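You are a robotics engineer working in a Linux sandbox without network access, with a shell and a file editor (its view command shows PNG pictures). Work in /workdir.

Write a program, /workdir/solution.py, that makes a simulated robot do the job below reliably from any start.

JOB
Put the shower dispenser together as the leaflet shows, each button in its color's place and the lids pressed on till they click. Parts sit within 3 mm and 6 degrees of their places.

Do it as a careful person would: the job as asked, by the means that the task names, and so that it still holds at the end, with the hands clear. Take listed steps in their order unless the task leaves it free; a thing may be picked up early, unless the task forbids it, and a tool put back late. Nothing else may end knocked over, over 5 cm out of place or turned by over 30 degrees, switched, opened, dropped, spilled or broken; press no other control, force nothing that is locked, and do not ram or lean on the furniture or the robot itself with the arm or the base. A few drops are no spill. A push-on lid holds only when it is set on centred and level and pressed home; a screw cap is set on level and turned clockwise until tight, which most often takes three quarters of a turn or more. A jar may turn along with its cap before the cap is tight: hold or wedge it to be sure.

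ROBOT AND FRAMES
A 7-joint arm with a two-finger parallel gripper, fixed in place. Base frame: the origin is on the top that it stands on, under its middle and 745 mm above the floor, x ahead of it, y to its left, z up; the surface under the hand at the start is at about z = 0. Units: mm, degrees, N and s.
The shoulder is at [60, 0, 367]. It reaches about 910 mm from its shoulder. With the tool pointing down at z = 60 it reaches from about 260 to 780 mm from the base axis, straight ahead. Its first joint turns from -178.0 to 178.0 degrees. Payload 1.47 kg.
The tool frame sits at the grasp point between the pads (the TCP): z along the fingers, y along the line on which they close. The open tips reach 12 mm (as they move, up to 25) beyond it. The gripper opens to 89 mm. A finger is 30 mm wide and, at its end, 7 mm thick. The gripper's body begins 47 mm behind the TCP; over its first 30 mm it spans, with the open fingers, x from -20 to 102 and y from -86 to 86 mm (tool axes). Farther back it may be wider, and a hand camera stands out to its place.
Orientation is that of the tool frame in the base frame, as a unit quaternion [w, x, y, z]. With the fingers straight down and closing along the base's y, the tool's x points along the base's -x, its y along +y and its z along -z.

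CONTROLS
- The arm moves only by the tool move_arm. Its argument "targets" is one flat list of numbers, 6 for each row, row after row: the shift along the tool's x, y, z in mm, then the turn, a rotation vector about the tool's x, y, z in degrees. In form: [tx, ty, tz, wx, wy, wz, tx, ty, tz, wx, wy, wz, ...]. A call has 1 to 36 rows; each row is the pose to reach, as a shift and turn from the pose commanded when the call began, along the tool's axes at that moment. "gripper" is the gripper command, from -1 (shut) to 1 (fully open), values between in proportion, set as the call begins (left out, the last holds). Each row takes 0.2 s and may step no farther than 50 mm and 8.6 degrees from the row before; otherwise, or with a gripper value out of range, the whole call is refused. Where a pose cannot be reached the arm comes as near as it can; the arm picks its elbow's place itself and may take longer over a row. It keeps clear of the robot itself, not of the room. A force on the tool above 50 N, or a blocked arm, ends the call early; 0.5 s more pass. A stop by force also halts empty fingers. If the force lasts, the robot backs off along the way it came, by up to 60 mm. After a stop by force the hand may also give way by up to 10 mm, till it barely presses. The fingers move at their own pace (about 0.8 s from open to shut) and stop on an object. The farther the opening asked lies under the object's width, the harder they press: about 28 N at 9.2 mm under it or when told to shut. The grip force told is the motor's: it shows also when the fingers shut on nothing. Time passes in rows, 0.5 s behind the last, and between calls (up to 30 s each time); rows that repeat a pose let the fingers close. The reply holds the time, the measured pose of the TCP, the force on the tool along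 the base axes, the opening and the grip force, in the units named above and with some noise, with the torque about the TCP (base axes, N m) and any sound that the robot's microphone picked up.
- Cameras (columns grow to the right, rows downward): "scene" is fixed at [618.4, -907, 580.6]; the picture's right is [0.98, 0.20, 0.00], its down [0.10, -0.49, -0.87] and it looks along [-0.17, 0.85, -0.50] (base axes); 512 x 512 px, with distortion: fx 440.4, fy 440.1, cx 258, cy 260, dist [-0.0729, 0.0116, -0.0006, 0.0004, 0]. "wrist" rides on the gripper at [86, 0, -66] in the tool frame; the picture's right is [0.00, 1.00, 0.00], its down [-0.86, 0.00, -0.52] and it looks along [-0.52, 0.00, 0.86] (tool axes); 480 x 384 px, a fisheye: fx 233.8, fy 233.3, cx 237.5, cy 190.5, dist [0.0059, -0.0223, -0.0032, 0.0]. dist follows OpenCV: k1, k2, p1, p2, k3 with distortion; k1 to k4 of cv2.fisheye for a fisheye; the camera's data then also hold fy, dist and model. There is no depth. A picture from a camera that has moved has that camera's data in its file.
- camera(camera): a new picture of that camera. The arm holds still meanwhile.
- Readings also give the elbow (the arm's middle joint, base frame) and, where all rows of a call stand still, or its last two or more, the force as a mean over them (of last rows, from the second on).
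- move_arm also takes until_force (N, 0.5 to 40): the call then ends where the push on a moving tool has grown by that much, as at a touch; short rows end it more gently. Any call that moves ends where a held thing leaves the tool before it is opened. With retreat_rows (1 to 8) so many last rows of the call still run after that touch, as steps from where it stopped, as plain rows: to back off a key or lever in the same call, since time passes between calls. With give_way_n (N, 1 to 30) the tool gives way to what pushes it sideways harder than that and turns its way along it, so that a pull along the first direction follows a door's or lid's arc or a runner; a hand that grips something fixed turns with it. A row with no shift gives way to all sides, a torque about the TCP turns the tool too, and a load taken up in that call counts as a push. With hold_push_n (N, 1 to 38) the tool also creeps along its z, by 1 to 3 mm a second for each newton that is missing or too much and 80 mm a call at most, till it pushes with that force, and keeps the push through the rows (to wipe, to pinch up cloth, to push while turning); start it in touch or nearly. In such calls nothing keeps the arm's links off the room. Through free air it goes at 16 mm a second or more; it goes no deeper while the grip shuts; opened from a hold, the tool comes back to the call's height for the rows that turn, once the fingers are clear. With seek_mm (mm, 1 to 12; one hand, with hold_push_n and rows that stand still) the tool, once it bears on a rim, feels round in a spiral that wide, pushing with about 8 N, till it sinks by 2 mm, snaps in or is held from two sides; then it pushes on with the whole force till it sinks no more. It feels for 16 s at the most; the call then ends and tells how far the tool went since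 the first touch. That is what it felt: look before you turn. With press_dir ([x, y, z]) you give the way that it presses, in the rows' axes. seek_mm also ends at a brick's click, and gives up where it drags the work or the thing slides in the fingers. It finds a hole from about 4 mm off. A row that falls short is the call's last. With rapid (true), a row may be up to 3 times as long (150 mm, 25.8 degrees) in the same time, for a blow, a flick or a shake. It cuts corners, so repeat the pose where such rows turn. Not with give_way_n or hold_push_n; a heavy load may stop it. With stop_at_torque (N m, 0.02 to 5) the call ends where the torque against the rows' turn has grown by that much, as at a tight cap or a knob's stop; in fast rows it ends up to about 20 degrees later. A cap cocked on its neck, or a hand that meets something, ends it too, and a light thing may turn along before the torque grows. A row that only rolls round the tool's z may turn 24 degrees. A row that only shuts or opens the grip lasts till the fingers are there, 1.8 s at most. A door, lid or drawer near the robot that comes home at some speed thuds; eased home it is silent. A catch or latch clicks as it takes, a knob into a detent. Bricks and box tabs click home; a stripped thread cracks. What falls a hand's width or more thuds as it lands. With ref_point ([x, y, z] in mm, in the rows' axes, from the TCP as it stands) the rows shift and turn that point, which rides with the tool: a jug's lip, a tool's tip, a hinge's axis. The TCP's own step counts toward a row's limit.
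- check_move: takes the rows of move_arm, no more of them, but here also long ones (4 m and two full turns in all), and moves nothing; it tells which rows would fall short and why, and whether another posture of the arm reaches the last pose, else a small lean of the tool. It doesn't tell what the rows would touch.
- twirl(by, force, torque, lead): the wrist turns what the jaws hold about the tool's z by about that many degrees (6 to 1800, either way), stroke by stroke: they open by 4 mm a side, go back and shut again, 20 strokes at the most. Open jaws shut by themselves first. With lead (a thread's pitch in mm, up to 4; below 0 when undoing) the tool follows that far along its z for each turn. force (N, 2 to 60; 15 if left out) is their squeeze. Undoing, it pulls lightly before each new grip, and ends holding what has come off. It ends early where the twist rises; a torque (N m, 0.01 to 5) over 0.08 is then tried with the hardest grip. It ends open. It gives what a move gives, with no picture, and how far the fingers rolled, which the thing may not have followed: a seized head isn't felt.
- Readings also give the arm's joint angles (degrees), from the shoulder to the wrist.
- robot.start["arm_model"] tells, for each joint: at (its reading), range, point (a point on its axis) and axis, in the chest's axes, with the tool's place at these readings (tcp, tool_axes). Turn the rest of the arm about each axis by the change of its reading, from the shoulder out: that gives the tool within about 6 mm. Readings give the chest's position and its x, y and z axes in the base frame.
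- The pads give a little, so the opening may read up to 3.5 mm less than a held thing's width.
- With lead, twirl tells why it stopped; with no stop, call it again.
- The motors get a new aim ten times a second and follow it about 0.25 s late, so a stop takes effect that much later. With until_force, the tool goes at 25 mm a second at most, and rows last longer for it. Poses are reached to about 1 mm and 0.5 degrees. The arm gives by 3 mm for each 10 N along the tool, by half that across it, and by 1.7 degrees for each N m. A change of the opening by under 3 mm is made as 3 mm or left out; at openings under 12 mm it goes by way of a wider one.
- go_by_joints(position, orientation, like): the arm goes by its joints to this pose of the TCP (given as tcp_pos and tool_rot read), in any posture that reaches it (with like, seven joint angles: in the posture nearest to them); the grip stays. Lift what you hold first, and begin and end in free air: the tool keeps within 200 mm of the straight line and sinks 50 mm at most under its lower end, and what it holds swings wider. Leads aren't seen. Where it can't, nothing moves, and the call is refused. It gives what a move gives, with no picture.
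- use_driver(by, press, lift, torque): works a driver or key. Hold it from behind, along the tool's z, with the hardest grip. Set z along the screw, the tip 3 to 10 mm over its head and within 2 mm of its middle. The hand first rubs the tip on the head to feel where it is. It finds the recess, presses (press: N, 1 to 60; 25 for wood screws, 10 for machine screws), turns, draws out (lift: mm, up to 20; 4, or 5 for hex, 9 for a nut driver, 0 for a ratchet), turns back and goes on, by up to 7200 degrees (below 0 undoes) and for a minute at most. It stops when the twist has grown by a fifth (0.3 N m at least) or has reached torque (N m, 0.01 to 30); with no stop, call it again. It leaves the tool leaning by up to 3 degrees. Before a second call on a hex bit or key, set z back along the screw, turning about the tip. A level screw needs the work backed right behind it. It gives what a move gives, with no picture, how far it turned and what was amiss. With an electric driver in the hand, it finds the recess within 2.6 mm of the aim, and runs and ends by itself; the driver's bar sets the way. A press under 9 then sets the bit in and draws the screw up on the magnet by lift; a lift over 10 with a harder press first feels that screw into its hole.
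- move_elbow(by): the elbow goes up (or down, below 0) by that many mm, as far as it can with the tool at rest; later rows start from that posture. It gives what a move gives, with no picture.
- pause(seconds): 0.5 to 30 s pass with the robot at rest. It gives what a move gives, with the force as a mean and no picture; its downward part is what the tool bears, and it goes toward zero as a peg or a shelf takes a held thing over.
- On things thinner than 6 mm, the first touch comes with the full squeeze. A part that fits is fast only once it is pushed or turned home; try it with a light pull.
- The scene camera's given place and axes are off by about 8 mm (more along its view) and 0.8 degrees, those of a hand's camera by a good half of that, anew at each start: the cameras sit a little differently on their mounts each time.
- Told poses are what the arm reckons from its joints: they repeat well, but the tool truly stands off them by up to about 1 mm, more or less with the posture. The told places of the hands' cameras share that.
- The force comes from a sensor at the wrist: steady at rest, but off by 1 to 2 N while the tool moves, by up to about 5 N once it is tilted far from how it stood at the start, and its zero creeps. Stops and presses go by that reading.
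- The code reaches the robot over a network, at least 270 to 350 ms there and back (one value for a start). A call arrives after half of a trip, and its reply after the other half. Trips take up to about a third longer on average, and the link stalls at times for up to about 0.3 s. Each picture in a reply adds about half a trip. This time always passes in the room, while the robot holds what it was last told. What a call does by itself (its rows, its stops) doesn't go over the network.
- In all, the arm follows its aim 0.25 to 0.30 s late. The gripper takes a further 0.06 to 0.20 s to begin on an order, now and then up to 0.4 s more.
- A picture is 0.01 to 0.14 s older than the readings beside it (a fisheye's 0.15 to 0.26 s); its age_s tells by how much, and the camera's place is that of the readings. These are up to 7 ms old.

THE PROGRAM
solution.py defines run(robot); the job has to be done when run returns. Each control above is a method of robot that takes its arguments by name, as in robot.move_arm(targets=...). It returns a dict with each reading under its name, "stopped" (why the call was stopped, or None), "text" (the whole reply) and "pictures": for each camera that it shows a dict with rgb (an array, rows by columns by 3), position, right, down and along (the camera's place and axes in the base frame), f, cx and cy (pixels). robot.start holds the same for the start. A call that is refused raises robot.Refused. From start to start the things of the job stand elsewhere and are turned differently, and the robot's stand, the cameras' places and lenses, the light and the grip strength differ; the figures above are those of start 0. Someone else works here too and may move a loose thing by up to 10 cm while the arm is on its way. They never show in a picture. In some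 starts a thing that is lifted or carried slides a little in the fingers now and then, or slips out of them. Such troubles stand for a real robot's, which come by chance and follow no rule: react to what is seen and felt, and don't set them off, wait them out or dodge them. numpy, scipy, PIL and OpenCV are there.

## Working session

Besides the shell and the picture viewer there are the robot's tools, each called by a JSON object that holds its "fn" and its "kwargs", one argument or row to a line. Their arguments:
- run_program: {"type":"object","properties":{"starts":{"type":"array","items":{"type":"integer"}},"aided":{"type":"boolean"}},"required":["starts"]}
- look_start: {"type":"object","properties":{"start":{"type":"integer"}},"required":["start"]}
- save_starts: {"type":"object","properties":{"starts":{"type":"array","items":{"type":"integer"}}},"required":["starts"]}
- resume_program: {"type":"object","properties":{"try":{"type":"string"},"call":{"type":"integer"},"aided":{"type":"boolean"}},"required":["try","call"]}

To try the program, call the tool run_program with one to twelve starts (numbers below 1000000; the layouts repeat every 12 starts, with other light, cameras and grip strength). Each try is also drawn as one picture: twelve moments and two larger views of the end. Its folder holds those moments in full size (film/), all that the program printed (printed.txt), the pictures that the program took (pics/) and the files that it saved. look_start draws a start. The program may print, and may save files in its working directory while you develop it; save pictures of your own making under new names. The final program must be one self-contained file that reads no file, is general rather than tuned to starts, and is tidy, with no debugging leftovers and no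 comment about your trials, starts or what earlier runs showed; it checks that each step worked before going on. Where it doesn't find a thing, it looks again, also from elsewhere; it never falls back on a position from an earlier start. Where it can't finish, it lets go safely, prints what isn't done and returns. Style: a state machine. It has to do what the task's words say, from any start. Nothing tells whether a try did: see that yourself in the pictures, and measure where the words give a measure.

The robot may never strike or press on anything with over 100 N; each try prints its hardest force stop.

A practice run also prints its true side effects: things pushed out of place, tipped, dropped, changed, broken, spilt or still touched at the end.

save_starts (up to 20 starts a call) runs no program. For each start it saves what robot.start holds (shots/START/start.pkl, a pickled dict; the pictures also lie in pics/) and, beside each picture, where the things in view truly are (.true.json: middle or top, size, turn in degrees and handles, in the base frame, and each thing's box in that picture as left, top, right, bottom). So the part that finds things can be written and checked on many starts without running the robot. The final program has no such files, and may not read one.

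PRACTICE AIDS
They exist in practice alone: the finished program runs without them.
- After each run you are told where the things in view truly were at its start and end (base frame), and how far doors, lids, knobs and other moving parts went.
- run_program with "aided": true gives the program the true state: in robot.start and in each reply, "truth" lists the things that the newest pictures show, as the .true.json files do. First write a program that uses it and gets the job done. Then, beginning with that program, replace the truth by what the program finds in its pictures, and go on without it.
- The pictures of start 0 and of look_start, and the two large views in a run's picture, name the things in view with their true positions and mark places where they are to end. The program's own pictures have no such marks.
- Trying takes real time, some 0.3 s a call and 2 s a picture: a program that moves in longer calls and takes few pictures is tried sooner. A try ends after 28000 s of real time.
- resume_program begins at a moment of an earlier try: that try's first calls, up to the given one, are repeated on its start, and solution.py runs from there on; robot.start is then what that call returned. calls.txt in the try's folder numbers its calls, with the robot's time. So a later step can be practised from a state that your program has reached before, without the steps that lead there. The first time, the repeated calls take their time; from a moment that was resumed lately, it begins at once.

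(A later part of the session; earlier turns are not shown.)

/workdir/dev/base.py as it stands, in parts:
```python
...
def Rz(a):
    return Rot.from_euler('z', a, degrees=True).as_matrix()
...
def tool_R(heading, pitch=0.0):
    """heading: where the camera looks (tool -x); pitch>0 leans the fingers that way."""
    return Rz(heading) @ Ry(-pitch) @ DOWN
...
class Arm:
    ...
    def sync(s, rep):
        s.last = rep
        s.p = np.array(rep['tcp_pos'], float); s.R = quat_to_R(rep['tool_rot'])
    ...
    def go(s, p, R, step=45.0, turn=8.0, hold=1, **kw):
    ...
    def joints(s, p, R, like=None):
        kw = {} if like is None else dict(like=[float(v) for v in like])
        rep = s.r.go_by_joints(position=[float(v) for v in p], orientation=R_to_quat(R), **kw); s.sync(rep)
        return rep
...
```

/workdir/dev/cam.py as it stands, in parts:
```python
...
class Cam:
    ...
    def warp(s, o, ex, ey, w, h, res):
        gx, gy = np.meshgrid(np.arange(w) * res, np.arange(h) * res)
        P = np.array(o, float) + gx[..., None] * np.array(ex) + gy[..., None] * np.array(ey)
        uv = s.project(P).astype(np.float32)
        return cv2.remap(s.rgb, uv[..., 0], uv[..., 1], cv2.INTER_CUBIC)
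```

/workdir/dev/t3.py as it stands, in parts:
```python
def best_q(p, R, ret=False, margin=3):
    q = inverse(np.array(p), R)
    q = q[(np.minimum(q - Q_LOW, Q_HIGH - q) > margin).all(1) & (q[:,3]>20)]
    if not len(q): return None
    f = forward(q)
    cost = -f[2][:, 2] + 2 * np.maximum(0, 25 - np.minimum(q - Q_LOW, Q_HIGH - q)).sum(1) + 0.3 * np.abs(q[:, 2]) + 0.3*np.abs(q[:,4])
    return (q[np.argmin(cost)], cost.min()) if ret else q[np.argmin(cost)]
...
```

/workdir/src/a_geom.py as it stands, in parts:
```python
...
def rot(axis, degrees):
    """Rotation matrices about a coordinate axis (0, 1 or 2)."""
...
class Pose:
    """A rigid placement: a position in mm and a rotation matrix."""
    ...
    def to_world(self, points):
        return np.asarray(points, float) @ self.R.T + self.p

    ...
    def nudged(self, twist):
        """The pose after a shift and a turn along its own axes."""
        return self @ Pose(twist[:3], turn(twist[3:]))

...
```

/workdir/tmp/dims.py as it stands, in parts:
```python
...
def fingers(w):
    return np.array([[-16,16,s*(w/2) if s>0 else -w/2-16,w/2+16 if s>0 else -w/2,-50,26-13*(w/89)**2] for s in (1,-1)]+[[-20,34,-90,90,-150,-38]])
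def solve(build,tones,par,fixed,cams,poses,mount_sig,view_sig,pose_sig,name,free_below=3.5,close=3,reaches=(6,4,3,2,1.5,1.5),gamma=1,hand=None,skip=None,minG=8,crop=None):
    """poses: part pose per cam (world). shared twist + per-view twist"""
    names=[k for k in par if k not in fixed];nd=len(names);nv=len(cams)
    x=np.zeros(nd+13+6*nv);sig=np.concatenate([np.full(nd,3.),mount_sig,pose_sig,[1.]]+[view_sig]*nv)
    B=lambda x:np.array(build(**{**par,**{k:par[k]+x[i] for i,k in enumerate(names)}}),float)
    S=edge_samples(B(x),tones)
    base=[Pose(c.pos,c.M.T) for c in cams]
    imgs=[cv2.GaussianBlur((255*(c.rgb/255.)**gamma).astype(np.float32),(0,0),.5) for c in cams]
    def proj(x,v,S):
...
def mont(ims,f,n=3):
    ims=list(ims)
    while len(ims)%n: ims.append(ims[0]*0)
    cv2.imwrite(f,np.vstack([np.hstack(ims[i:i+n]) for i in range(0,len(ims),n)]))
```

View /workdir/tmp/a.png

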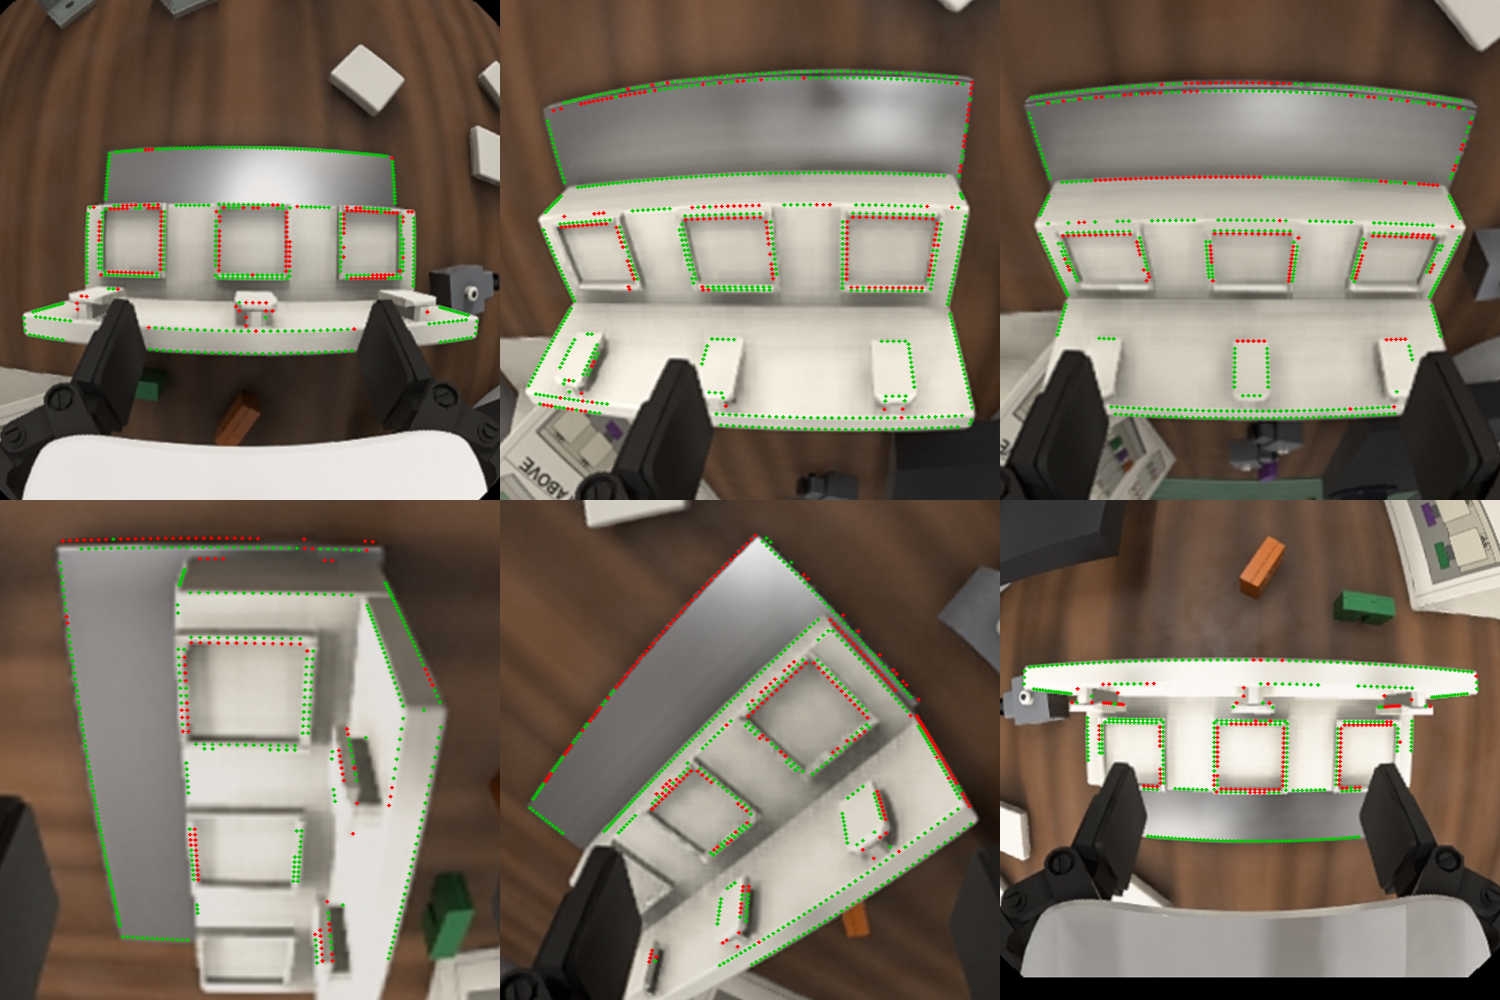

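```bash
cd /workdir; cat > dev/t6.py <<'E'
def run(robot):
    a = Arm(robot)
    S = np.array([287, 301, 0.]); Q = Rz(88); R = tool_R(88 + 90)
    a.go([400,300,300], tool_R(90)); a.go([400,300,300], R, gripper=-1)
    def touch(start, d, name, R=R):
        P = S + Q @ start
        a.go([a.p[0], a.p[1], 230], R); a.go([P[0], P[1], 230], R); a.go(P, R, hold=2); a.go(P, R, hold=2)
        rep = a.go(P + Q @ d, R, step=1.0, until_force=2.5, hold=0)
        r2 = robot.pause(seconds=0.6)
        print(name, (Q.T @ (np.array(r2['tcp_pos']) - S)).round(2), (Q.T @ r2['ft_force']).round(1), rep['stopped'])
        a.sync(r2); a.go(P, R)
    touch([0,-95,35], [0,0,-20], 'table')
    touch([0,-45,50], [0,0,-30], 'plate')
    touch([39,10,85], [0,0,-25], 'shelf')
    touch([0,12,85], [0,0,-25], 'seat')
    touch([22,10,88], [0,0,-25], 'rim')
    touch([39,55,155], [0,0,-20], 'walltop')
    touch([0,28,152], [0,0,-20], 'railtop')
    touch([39,-38,50], [0,20,0], 'shelf front')
    touch([39,25,132], [0,20,0], 'wall front')
    touch([0,15,125], [0,20,0], 'rail front')
    touch([39,85,130], [0,-20,0], 'wall back')
    touch([0,-90,28], [0,20,0], 'plate front')
    a.go([a.p[0], a.p[1], 230], R)
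E
cat dev/base.py dev/kin.py dev/t6.py > solution.py; python3 - <<'E'
import sys; sys.path.insert(0,'dev')
from cam import *
import pickle
np.set_printoptions(linewidth=170)
c=Cam(pickle.load(open(f'runs/006_start5/stand13.pkl','rb'))['pictures']['wrist'])
g=c.rgb[:,:,1].astype(int)
for x in (150,170,200,225,290):
    col=g[150:260,x]; k=np.argmax(np.abs(np.diff(col))); print(col[k-6:k+8])
c=Cam(pickle.load(open(f'runs/005_start5/lid_pre.pkl','rb'))['pictures']['wrist'])
g=c.rgb[:,:,1].astype(int)
for y in (190,200,210,220):
    col=g[y,150:240]; k=np.argmax(np.abs(np.diff(col))); print(col[k-6:k+8])
E
```

```text
[129 124 121 116 109 103 133 227 245 247 235 217 223 229]
[148 144 141 139 134 127 146 222 232 233 226 207 217 225]
[245 246 246 246 246 246 239 201 166 151 151 152 153 155]
[158 150 155 167 208 237 221 155 143 147 148 148 149 151]
[245 245 244 244 246 241 206 115 107 112 114 114 115 116]
[ 92  91  91  91  88  91 138 230 240 239 239 239 238 239]
[ 96  96  96  96  94  92 117 186 232 248 248 245 245 245]
[ 97  96  94  93  91  86 100 195 242 249 246 246 247 247]
[ 93  94  95  96  98  97  97 100 101 103 105 106 106 106]
```

{"fn": "run_program", "kwargs": {
  "starts": [5]
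}}

```text
start 5: the program ran to its end; ended at 314 s after 210 calls; force stops 0; side effects: soap stand is still touched; picture: runs/008_start5/film.png
truly, at the start (base frame, mm): dispenser stand middle [287.0, 301.0, 61.0], turned 88.0 degrees; pump middle [230.0, 106.0, 21.0], turned 7.0 degrees; orange button middle [130.0, 315.0, 15.0], turned 148.0 degrees; soap chamber middle [570.0, 506.0, 45.0], turned -50.0 degrees; pump middle [-184.0, 304.0, 21.0], turned 11.0 degrees; purple button middle [-298.0, 284.0, 15.0], turned -24.0 degrees; soap chamber middle [543.0, 362.0, 45.0], turned -61.0 degrees; pump middle [-95.0, 280.0, 21.0], turned 149.0 degrees; green button middle [165.0, 398.0, 15.0], turned -95.0 degrees; soap chamber middle [594.0, 221.0, 45.0], turned -142.0 degrees; chamber lid middle [452.0, 3.0, 11.0], turned -52.0 degrees; chamber lid middle [356.0, 55.0, 11.0], turned 171.0 degrees; chamber lid middle [419.0, 193.0, 11.0], turned -132.0 degrees
truly, at the end (base frame, mm): dispenser stand middle [287.0, 301.0, 61.0], turned 88.0 degrees; pump middle [230.0, 106.0, 21.0], turned 7.0 degrees; orange button middle [130.0, 315.0, 15.0], turned 148.0 degrees; soap chamber middle [570.0, 506.0, 45.0], turned -50.0 degrees; pump middle [-184.0, 304.0, 21.0], turned 11.0 degrees; purple button middle [-298.0, 284.0, 15.0], turned -24.0 degrees; soap chamber middle [543.0, 362.0, 45.0], turned -61.0 degrees; pump middle [-95.0, 280.0, 21.0], turned 149.0 degrees; soap chamber middle [594.0, 221.0, 45.0], turned -142.0 degrees; chamber lid middle [452.0, 3.0, 11.0], turned -52.0 degrees; chamber lid middle [356.0, 55.0, 11.0], turned 171.0 degrees; chamber lid middle [419.0, 193.0, 11.0], turned -132.0 degrees; leaflet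 middle [-56.0, 540.0, 133.0], turned 2.0 degrees
table [ -4.91  54.76 149.6 ] [ 0.1  0.5 -0.8] stopped in row 2: the force on the tool changed by as much as was asked; the commanded pose now lies on the row's line, as far along as the tool got
plate [ -4.81  54.77 149.6 ] [-0.   0.8  0. ] stopped in row 2: the force on the tool changed by as much as was asked; the commanded pose now lies on the row's line, as far along as the tool got
shelf [ -4.27  56.49 149.5 ] [0.9 0.3 1. ] stopped in row 3: the force on the tool changed by as much as was asked; the commanded pose now lies on the row's line, as far along as the tool got
seat [ -5.37  56.35 149.3 ] [-0.5  1.   2.6] stopped in row 2: the force on the tool changed by as much as was asked; the commanded pose now lies on the row's line, as far along as the tool got
rim [ -5.37  56.35 149.2 ] [ 0.7 -0.1  7.3] stopped in row 2: the force on the tool changed by as much as was asked; the commanded pose now lies on the row's line, as far along as the tool got
walltop [ -4.58  56.67 149.5 ] [-2.  -0.8  3.6] stopped in row 3: the force on the tool changed by as much as was asked; the commanded pose now lies on the row's line, as far along as the tool got
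railtop [ -5.09  56.86 149.6 ] [0.2 0.6 0. ] stopped in row 3: the force on the tool changed by as much as was asked; the commanded pose now lies on the row's line, as far along as the tool got
shelf front [ -4.99  56.86 149.6 ] [-0.   0.5 -0.5] stopped in row 2: the force on the tool changed by as much as was asked; the commanded pose now lies on the row's line, as far along as the tool got
wall front [ -4.98  56.76 149.6 ] [ 0.1  0.5 -0.2] stopped in row 2: the force on the tool changed by as much as was asked; the commanded pose now lies on the row's line, as far along as the tool got
rail front [ -4.98  56.76 149.6 ] [-0.   0.7 -0.2] None
wall back [ -5.3   57.15 149.7 ] [-0.1  0.5  0.2] stopped in row 3: the force on the tool changed by as much as was asked; the commanded pose now lies on the row's line, as far along as the tool got
plate front [ -6.36  56.11 149.4 ] [-0.1  0.7 -0.2] stopped in row 3: the force on the tool changed by as much as was asked; the commanded pose now lies on the row's line, as far along as the tool got
```

```bash
cd /workdir; head -30 runs/008_start5/calls.txt | tr '\n' ';'; python3 -c "
import cv2
im=cv2.imread('runs/008_start5/film.png'); cv2.imwrite('tmp/a.png',im[:400])"
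```

```text
1 5.2 s move_arm;2 6.8 s move_arm;3 8.0 s move_arm;4 9.1 s move_arm;5 10.2 s move_arm;6 11.3 s move_arm;7 13.7 s move_arm;8 15.8 s move_arm;9 18.1 s move_arm;10 20.7 s move_arm;11 23.0 s move_arm;12 25.5 s move_arm;13 27.7 s move_arm;14 30.0 s move_arm;15 32.3 s move_arm;16 34.8 s move_arm;17 37.2 s move_arm;18 39.6 s move_arm;19 41.9 s move_arm;20 43.6 s move_arm;21 45.3 s move_arm;22 47.0 s move_arm;23 48.7 s move_arm;24 50.5 s move_arm;25 52.2 s move_arm;26 53.9 s move_arm;27 55.6 s move_arm;28 57.3 s move_arm;29 59.0 s move_arm;30 60.7 s move_arm;
```

View /workdir/tmp/a.png

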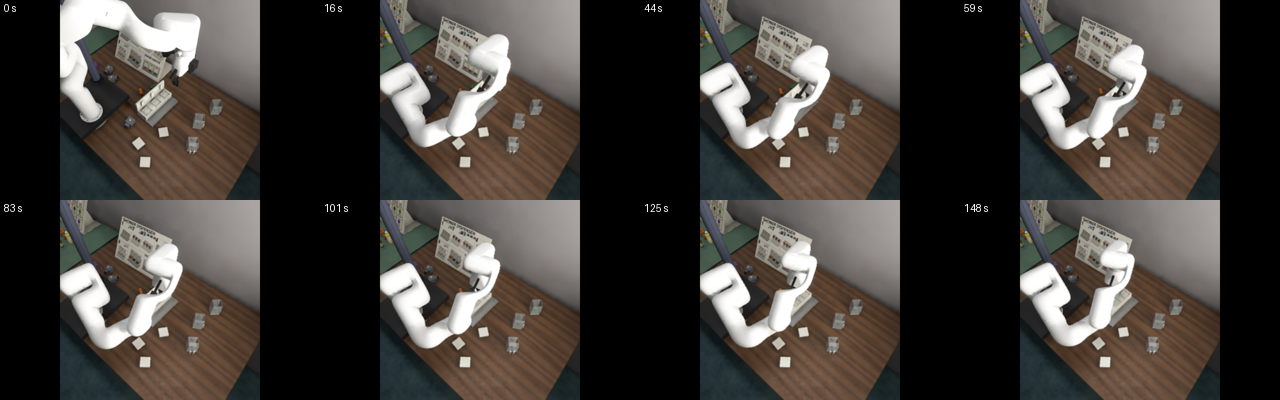

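```bash
cd /workdir; python3 - <<'E'
s=open('dev/t6.py').read()
t=open('dev/t3.py').read()
s=t[:t.index('def run')]+s.replace("a.go([400,300,300], tool_R(90)); a.go([400,300,300], R, gripper=-1)","q=best_q([400,300,300],R); r=a.joints([400,300,300],R,q); print(q.round(1), r['joint angles'], r['time_s'], r['tcp_pos']); a.go([400,300,300], R, gripper=-1)")
s=s.replace(", rep['stopped'])",", bool(rep['stopped']), r2['time_s'])").replace("a.go([a.p[0], a.p[1], 230], R)\n","a.go([a.p[0], a.p[1], 230], R); print(a.last['joint angles'])\n")
open('dev/t6.py','w').write(s)
E
cat dev/base.py dev/kin.py dev/t6.py > solution.py
```

```text
(no output)
```

{"fn": "run_program", "kwargs": {
  "starts": [5]
}}

```text
start 5: the program ran to its end; ended at 167 s after 87 calls; force stops 0; side effects: none; picture: runs/009_start5/film.png
truly, at the start (base frame, mm): dispenser stand middle [287.0, 301.0, 61.0], turned 88.0 degrees; pump middle [230.0, 106.0, 21.0], turned 7.0 degrees; orange button middle [130.0, 315.0, 15.0], turned 148.0 degrees; soap chamber middle [570.0, 506.0, 45.0], turned -50.0 degrees; pump middle [-184.0, 304.0, 21.0], turned 11.0 degrees; purple button middle [-298.0, 284.0, 15.0], turned -24.0 degrees; soap chamber middle [543.0, 362.0, 45.0], turned -61.0 degrees; pump middle [-95.0, 280.0, 21.0], turned 149.0 degrees; green button middle [165.0, 398.0, 15.0], turned -95.0 degrees; soap chamber middle [594.0, 221.0, 45.0], turned -142.0 degrees; chamber lid middle [452.0, 3.0, 11.0], turned -52.0 degrees; chamber lid middle [356.0, 55.0, 11.0], turned 171.0 degrees; chamber lid middle [419.0, 193.0, 11.0], turned -132.0 degrees
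truly, at the end (base frame, mm): dispenser stand middle [287.0, 301.0, 61.0], turned 88.0 degrees; pump middle [230.0, 106.0, 21.0], turned 7.0 degrees; orange button middle [130.0, 315.0, 15.0], turned 148.0 degrees; soap chamber middle [570.0, 506.0, 45.0], turned -50.0 degrees; pump middle [-184.0, 304.0, 21.0], turned 11.0 degrees; purple button middle [-298.0, 284.0, 15.0], turned -24.0 degrees; soap chamber middle [543.0, 362.0, 45.0], turned -61.0 degrees; pump middle [-95.0, 280.0, 21.0], turned 149.0 degrees; green button middle [165.0, 398.0, 15.0], turned -95.0 degrees; soap chamber middle [594.0, 221.0, 45.0], turned -142.0 degrees; chamber lid middle [452.0, 3.0, 11.0], turned -52.0 degrees; chamber lid middle [356.0, 55.0, 11.0], turned 171.0 degrees; chamber lid middle [419.0, 193.0, 11.0], turned -132.0 degrees
[ 93.2  -2.2 -51.3 123.1  -2.   58.3  45. ] [81.4, -1.9, -39.6, 123.3, -1.7, 58.2, 44.5] 4.5 [399.4, 299.6, 299.7]
table [  0.81 -94.73  24.5 ] [-0.2  0.1  0. ] True 18.0
plate [  0.17 -45.02  36.4 ] [ 0.1  0.4 -0.3] True 32.3
shelf [38.88  9.96 74.4 ] [ 0.5  0.  -0.1] True 45.8
seat [ 0.37 12.42 74.6 ] [ 0.1  0.4 -0.3] True 59.0
rim [22.08  9.68 80.3 ] [ 0.1  0.4 -0.4] True 71.8
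walltop [ 39.21  54.9  146.5 ] [-0.3  0.3  0. ] True 84.4
railtop [1.300e-01 2.782e+01 1.442e+02] [0.1 0.4 0. ] True 96.8
shelf front [ 39.69 -27.63  50.3 ] [ 0.4  0.1 -0.1] True 110.3
wall front [ 38.93  34.28 131.9 ] [ 0.1 -0.1 -0.6] True 123.6
rail front [  0.36  24.03 124.7 ] [ 0.3 -0.2 -0.2] True 136.4
wall back [ 39.05  76.51 129.3 ] [0.2 0.8 0.2] True 149.3
plate front [  0.51 -80.43  28.5 ] [ 0.3 -0.5 -0.3] True 163.3
[78.0, 1.0, -34.8, 133.3, 0.7, 45.5, 44.6]
```

```bash
cd /workdir; export OMP_NUM_THREADS=1 OPENBLAS_NUM_THREADS=1; cat > tmp/d_parts.py <<'E'
from dims import *
import glob
def load(files,zmid,yo=0):
    cams=[];poses=[]
    for f in files:
        d=pickle.load(open(f,'rb'));cams.append(Cam(d['rep']['pictures']['scene']))
        poses.append(Pose(d['c'],d['Rp'])@Pose([0,yo,-zmid]))
    return cams,poses
def hand(poses,z,w,y=0): 
    return [(p@Pose([0,y,z],rot(2,90)@np.diag([-1.,1,-1])),fingers(w)[:2]) for p in poses]
which=sys.argv[1]
MS=[8,8,8,.8,.8,.8];VS=[.7,.7,.7,.4,.4,.4];PS=[1,1,1,.5,.5,.5];RE=(40,30,20,12,8,6,4,3,3,2,2)
if which=='pump':
    def build(h,nw,ny,n0,n1,hw,hy0,hy1,h0,h1,kw,rad,ch):
        return [[-20,20,-20,20,0,h,0],[-nw,nw,ny,-15,n0,n1,rad],[-hw,hw,hy0,hy1,h0,h1,0],[-kw,kw,hy1-1,ny+1,h0,h1,0]]
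    par=dict(h=34,nw=12,ny=-38,n0=8,n1=28,hw=8,hy0=-48,hy1=-44,h0=8,h1=28,kw=3,rad=2,ch=1)
    cams,poses=load([f'runs/007_start5/pump_{k}.pkl' for k in range(2,10)],36*.45,14)
    x,ims,vs=solve(build,[0,1,2,2],par,['ch'],cams,poses,MS,VS,PS,which,hand=hand(poses,36,40),reaches=RE,free_below=7,skip=lambda p,S,sil:(p[:,2]<.1))
    mont(ims[:6],'tmp/a.png')
if which=='button':
    def build(w,w2,y1,sw,s1,cw,cy,rad):
        return [[-w,w,-8,y1,0,30,rad],[-w2,-sw,cy,8,0,30,0],[sw,w2,cy,8,0,30,0],[-w2,w2,y1-.5,8,s1,30,0],[-w2,-cw,y1-.5,8,0,30,0],[cw,w2,y1-.5,8,0,30,0]]
    par=dict(w=22,w2=22,y1=-2,sw=3.5,s1=22,cw=8.5,cy=3,rad=1)
    cams,poses=load(sorted(glob.glob('runs/005_start5/button_[0-9].pkl'))+sorted(glob.glob('runs/006_start5/button_[0-9].pkl')),40*.45)
    x,ims,vs=solve(build,[0,1,1,1,1,1],par,[],cams,poses,MS,VS,PS,which,hand=hand(poses,40,44),reaches=RE,free_below=7,minG=5)
    mont(ims[1:7],'tmp/a.png')
if which=='chamber':
    def build(fh,rw,ry,r0,r1,lw,ly,cw):
        return [[-26,26,-26,26,0,fh,0],[-rw,-cw,25,ry,r0,r1,0],[cw,rw,25,ry,r0,r1,0],[-rw,-lw,ly,ry,r0,r1,0],[lw,rw,ly,ry,r0,r1,0]]
    par=dict(fh=9,rw=13.5,ry=36,r0=0,r1=36,lw=4.5,ly=32.5,cw=9.5)
    cams,poses=load(sorted(glob.glob('runs/005_start5/chamber_[0-9].pkl'))+sorted(glob.glob('runs/006_start5/chamber_[0-9].pkl')),95*.45,5)
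    x,ims,vs=solve(build,[0,1,1,1,1],par,[],cams,poses,MS,VS,PS,which,reaches=RE,free_below=13,minG=5)
    mont(ims[1:7],'tmp/a.png')
if which=='lid':
    def build(w,z0,pw,rad):
        return [[-w,w,-w,w,z0,21,rad],[-pw,pw,-pw,pw,0,z0+1,0]]
    par=dict(w=26.5,z0=7,pw=23.5,rad=2.5)
    cams,poses=load(sorted(glob.glob('runs/005_start5/lid_[0-9].pkl')),35*.45)
    x,ims,vs=solve(build,[0,1],par,[],cams,poses,MS,VS,PS,which,hand=hand(poses,35,53),reaches=RE,free_below=7,skip=lambda p,S,sil:~sil)
E
for w in pump button lid chamber; do python3 tmp/d_parts.py $w; cp tmp/a.png tmp/a_$w.png; done;  python3 -c "
import cv2,numpy as np
cv2.imwrite('tmp/a.png',cv2.resize(np.vstack([cv2.imread('tmp/a_%s.png'%w) for w in ('pump','chamber')]),None,fx=.7,fy=.7,interpolation=cv2.INTER_AREA))"
```

```text
pump rms 0.241 bias 0.12 mount [ 4.34 -0.58 -6.81  1.1  -1.51 -0.11] pose [-0.94  1.06  0.26 -0.4   0.24  0.48]
h=33.13(0.86)  nw=11.24(0.09)  ny=-36.37(0.17)  n0=9.50(0.88)  n1=28.29(0.88)  hw=7.65(0.05)  hy0=-46.67(0.16)  hy1=-43.26(0.15)  h0=9.70(0.87)  h1=28.24(0.87)  kw=2.84(0.14)  rad=-1.09(0.55)
button rms 0.214 bias -0.46 mount [ 3.18 -0.8  -2.57  1.01 -1.39 -0.39] pose [-0.11  2.72 -0.16 -0.62  0.01 -0.28]
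w=20.45(0.10)  w2=21.33(0.11)  y1=-2.00(0.10)  sw=2.79(0.06)  s1=23.11(0.11)  cw=7.14(0.14)  cy=2.63(0.13)  rad=0.43(0.29)
lid rms 0.138 bias 0.1 mount [  3.78  -1.45 -14.56   0.82  -1.18  -0.29] pose [ 0.13 -0.38 -0.39 -0.31  0.17 -0.01]
w=26.69(0.09)  z0=6.72(0.07)  pw=22.73(0.11)  rad=3.53(0.48)
chamber rms 0.29 bias 0.08 mount [ 1.85  4.99  5.38  0.88 -0.72  0.67] pose [ 0.69 -4.52 -0.64 -1.56 -1.57 -3.48]
fh=7.62(0.05)  rw=12.18(0.11)  ry=34.71(0.14)  r0=0.78(0.10)  r1=34.66(0.18)  lw=6.01(0.05)  ly=33.15(0.15)  cw=9.43(0.13)
```

View /workdir/tmp/a.png

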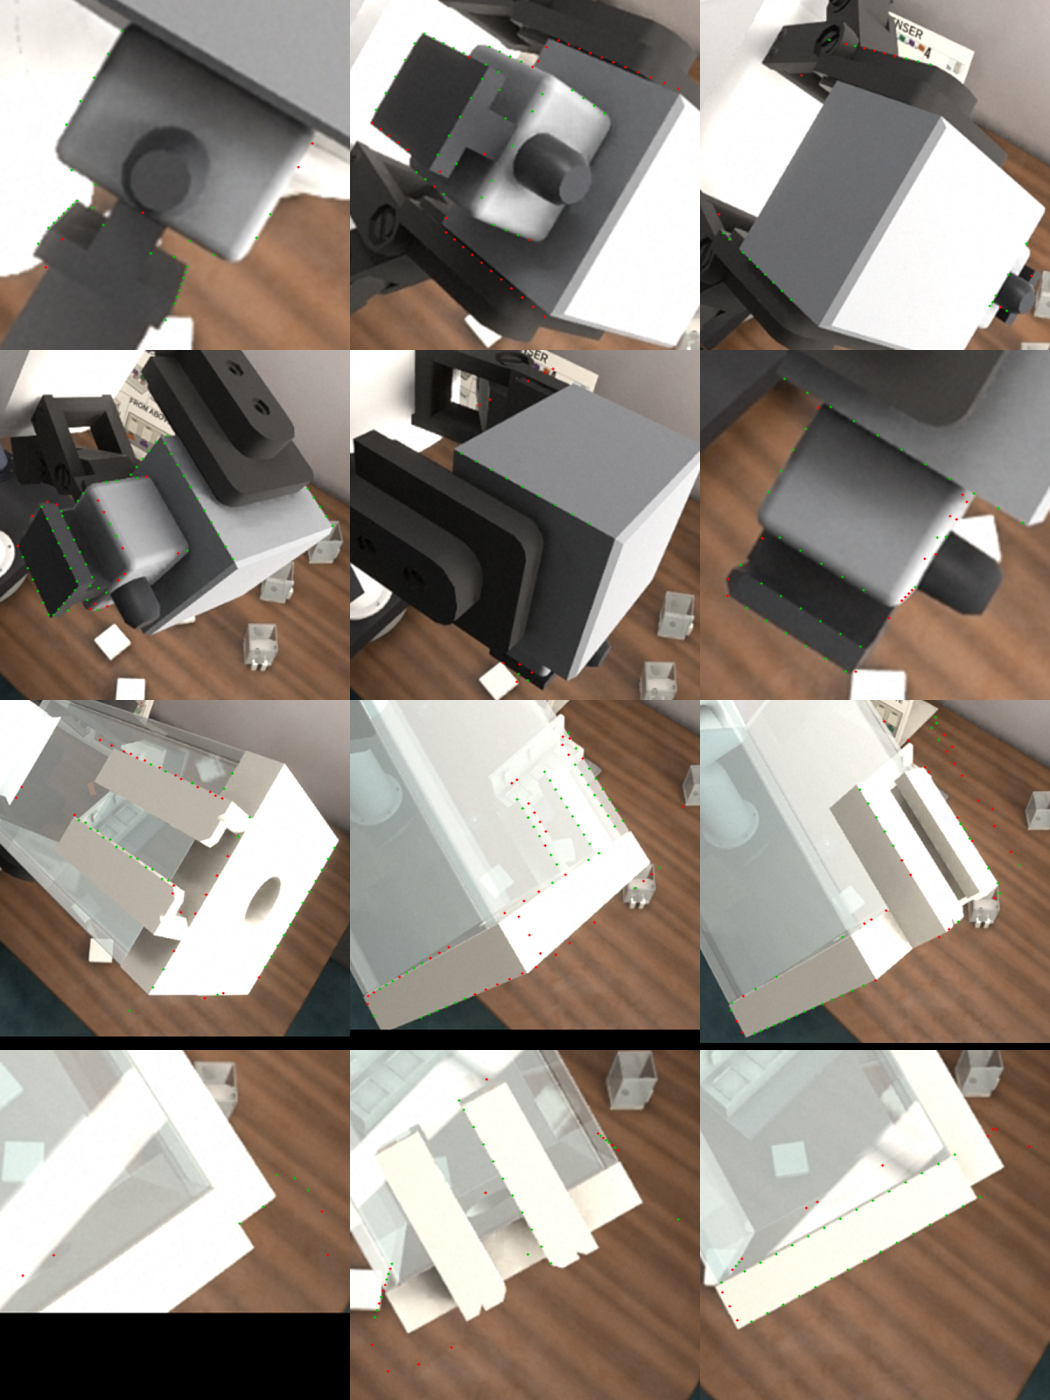

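```bash
cd /workdir; export OMP_NUM_THREADS=1 OPENBLAS_NUM_THREADS=1; python3 - <<'E'
s=open('tmp/d_parts.py').read()
s=s.replace("        poses.append(","        c=cams[-1];cp=Pose(c.pos,c.M.T).nudged(np.array([3.78,-1.45,-14,.82,-1.18,-.29]));c.pos=cp.p;c.M=cp.R.T\n        poses.append(")
s=s.replace("MS=[8,8,8,.8,.8,.8];VS=[.7,.7,.7,.4,.4,.4];PS=[1,1,1,.5,.5,.5];RE=(40,30,20,12,8,6,4,3,3,2,2)","MS=[.5,.5,.3,.2,.2,.2];VS=[.3,.3,.3,.3,.3,.3];PS=[.5,.5,.3,.2,.2,.2];RE=(12,10,8,6,6,4,4,3,3,2,2)")
s=s.replace("skip=lambda p,S,sil:(p[:,2]<.1)","skip=None").replace("[-20,20,-20,20,0,h,0]","[-20,20,-20,20,ch,h,0]").replace("['ch']","[]")
open('tmp/d_parts.py','w').write(s)
E
for w in pump button lid chamber; do python3 tmp/d_parts.py $w; cp tmp/a.png tmp/a_$w.png; done
python3 - <<'E'
import sys; sys.path.insert(0,'tmp')
from dims import *
def g(f,zmid,yo,o,ex,ey,n=56):
    d=pickle.load(open(f,'rb'));c=Cam(d['rep']['pictures']['scene'])
    cp=Pose(c.pos,c.M.T).nudged(np.array([3.78,-1.45,-14,.82,-1.18,-.29]));c.pos=cp.p;c.M=cp.R.T
    P=Pose(d['c'],d['Rp'])@Pose([0,yo,-zmid])
    im=c.warp(P.to_world(o),P.R@ex,P.R@ey,n*8,n*8,.125)[:,:,::-1].copy();ov=im.copy()
    for k in range(0,n*8,32): cv2.line(ov,(k,0),(k,n*8),(255,0,0),1);cv2.line(ov,(0,k),(n*8,k),(255,0,0),1)
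    return cv2.addWeighted(im,.75,ov,.25,0)
mont([g('runs/006_start5/button_4.pkl',18,0,[-28,28,0],[1,0,0],[0,-1,0]),g('runs/005_start5/chamber_4.pkl',42.75,5,[-28,44,0],[1,0,0],[0,-1,0]),g('runs/006_start5/chamber_1.pkl',42.75,5,[-28,36,48],[1,0,0],[0,0,-1]),
g('runs/007_start5/pump_7.pkl',16.2,14,[8,-52,48],[0,1,0],[0,0,-1]),g('runs/007_start5/pump_8.pkl',16.2,14,[-28,-48,48],[1,0,0],[0,0,-1]),g('runs/007_start5/pump_8.pkl',16.2,14,[-28,0,56],[1,0,0],[0,0,-1])],'tmp/a.png')
E
```

```text
pump rms 0.234 bias 0.26 mount [-0.17  0.11  0.34  0.1  -0.29 -0.1 ] pose [-0.18 -0.22  0.04 -0.13 -0.1  -0.04]
h=33.97(0.35)  nw=11.98(0.05)  ny=-37.79(0.11)  n0=8.82(0.37)  n1=29.73(0.37)  hw=8.04(0.03)  hy0=-48.10(0.07)  hy1=-44.58(0.08)  h0=9.35(0.36)  h1=28.02(0.37)  kw=3.02(0.09)  rad=1.87(0.38)  ch=0.72(0.35)
button rms 0.193 bias 0.06 mount [-0.42  0.13  0.04 -0.04 -0.13 -0.13] pose [-0.06 -0.7  -0.11  0.01  0.04 -0.09]
w=21.94(0.06)  w2=22.02(0.09)  y1=-1.39(0.08)  sw=3.38(0.07)  s1=22.40(0.10)  cw=8.50(3.00)  cy=1.49(0.17)  rad=1.04(0.16)
lid rms 0.156 bias 0.02 mount [ 0.07 -0.03 -0.08  0.05 -0.12 -0.06] pose [ 0.09 -0.3  -0.14 -0.2   0.12  0.01]
w=26.65(0.07)  z0=6.69(0.06)  pw=22.66(0.07)  rad=3.67(0.36)
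chamber rms 0.256 bias -0.26 mount [-0.29  0.18  0.17  0.15 -0.42 -0.07] pose [ 0.31  0.46 -0.17  0.14 -0.02  0.03]
fh=9.29(0.07)  rw=13.40(0.17)  ry=35.17(0.16)  r0=0.26(0.14)  r1=35.19(0.19)  lw=3.96(0.05)  ly=30.67(0.18)  cw=8.41(0.28)
```

View /workdir/tmp/a.png

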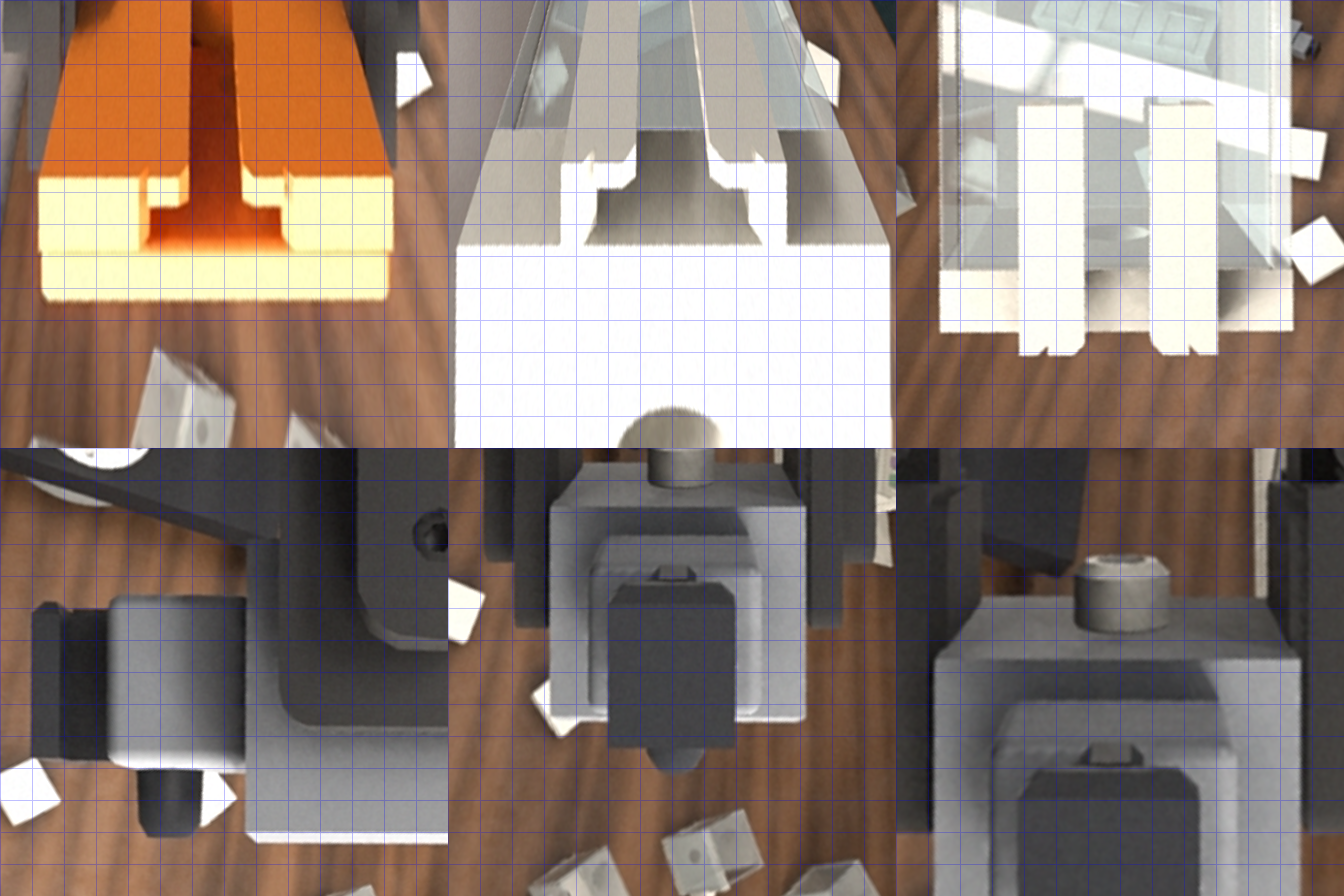

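{"fn": "save_starts", "kwargs": {
  "starts": [12,13,14,15,16,17,18,19,20,21,22,23,24,25,26,27,28,29,30,31]
}}

```text
shots/12: start.pkl, pics/000_scene.true.json, pics/000_wrist.true.json
shots/13: start.pkl, pics/000_scene.true.json, pics/000_wrist.true.json
shots/14: start.pkl, pics/000_scene.true.json, pics/000_wrist.true.json
shots/15: start.pkl, pics/000_scene.true.json, pics/000_wrist.true.json
shots/16: start.pkl, pics/000_scene.true.json, pics/000_wrist.true.json
shots/17: start.pkl, pics/000_scene.true.json, pics/000_wrist.true.json
shots/18: start.pkl, pics/000_scene.true.json, pics/000_wrist.true.json
shots/19: start.pkl, pics/000_scene.true.json, pics/000_wrist.true.json
shots/20: start.pkl, pics/000_scene.true.json, pics/000_wrist.true.json
shots/21: start.pkl, pics/000_scene.true.json, pics/000_wrist.true.json
shots/22: start.pkl, pics/000_scene.true.json, pics/000_wrist.true.json
shots/23: start.pkl, pics/000_scene.true.json, pics/000_wrist.true.json
shots/24: start.pkl, pics/000_scene.true.json, pics/000_wrist.true.json
shots/25: start.pkl, pics/000_scene.true.json, pics/000_wrist.true.json
shots/26: start.pkl, pics/000_scene.true.json, pics/000_wrist.true.json
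shots/27: start.pkl, pics/000_scene.true.json, pics/000_wrist.true.json
shots/28: start.pkl, pics/000_scene.true.json, pics/000_wrist.true.json
shots/29: start.pkl, pics/000_scene.true.json, pics/000_wrist.true.json
shots/30: start.pkl, pics/000_scene.true.json, pics/000_wrist.true.json
shots/31: start.pkl, pics/000_scene.true.json, pics/000_wrist.true.json
```

```bash
cd /workdir
cat > tmp/l.py <<'E'
import sys; sys.path.insert(0,'dev')
from cam import *
import pickle,json
ims=[]
for s in range(12,32):
    d=pickle.load(open(f'shots/{s}/start.pkl','rb'))
    ims.append(cv2.resize(d['pictures']['wrist']['rgb'][:,:,::-1],(320,256),interpolation=cv2.INTER_AREA))
    w=d['pictures']['wrist'];print(s,d['tcp_pos'],w['position']-d['tcp_pos'],w['f'],w['cx'],w['cy'],w['dist'],w['rgb'].shape,d['pictures']['scene']['position']) if s<18 else 0
cv2.imwrite('tmp/a.png',np.vstack([np.hstack(ims[i:i+5]) for i in (0,5,10,15)]))
E
python3 tmp/l.py
```

```text
12 [375.3, -245.6, 345.0] [-86.2   0.   67.5] 233.8 237.5 190.5 [ 0.0059 -0.0223 -0.0032  0.    ] (384, 480, 3) [ 395.3 -987.6  474.2]
13 [389.2, 65.4, 359.3] [-86.1  -0.1  66.9] 233.8 237.5 190.5 [ 0.0059 -0.0223 -0.0032  0.    ] (384, 480, 3) [1346.8 -245.2 1041.8]
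14 [96.4, -391.0, 298.3] [-86.7  -0.2  66.7] 233.8 237.5 190.5 [ 0.0059 -0.0223 -0.0032  0.    ] (384, 480, 3) [ -441.6 -1024.4   445. ]
15 [205.0, -362.5, 286.1] [-86.4   0.4  67.2] 233.8 237.5 190.5 [ 0.0059 -0.0223 -0.0032  0.    ] (384, 480, 3) [ 351.5 -730.7  982.1]
16 [378.5, 270.1, 267.4] [-86.4  -0.3  66.9] 233.8 237.5 190.5 [ 0.0059 -0.0223 -0.0032  0.    ] (384, 480, 3) [  657.4 -1136.4   871.4]
17 [416.4, 69.0, 336.4] [-86.4   0.2  66.8] 233.8 237.5 190.5 [ 0.0059 -0.0223 -0.0032  0.    ] (384, 480, 3) [ 660.7 -111.8  969.3]
```

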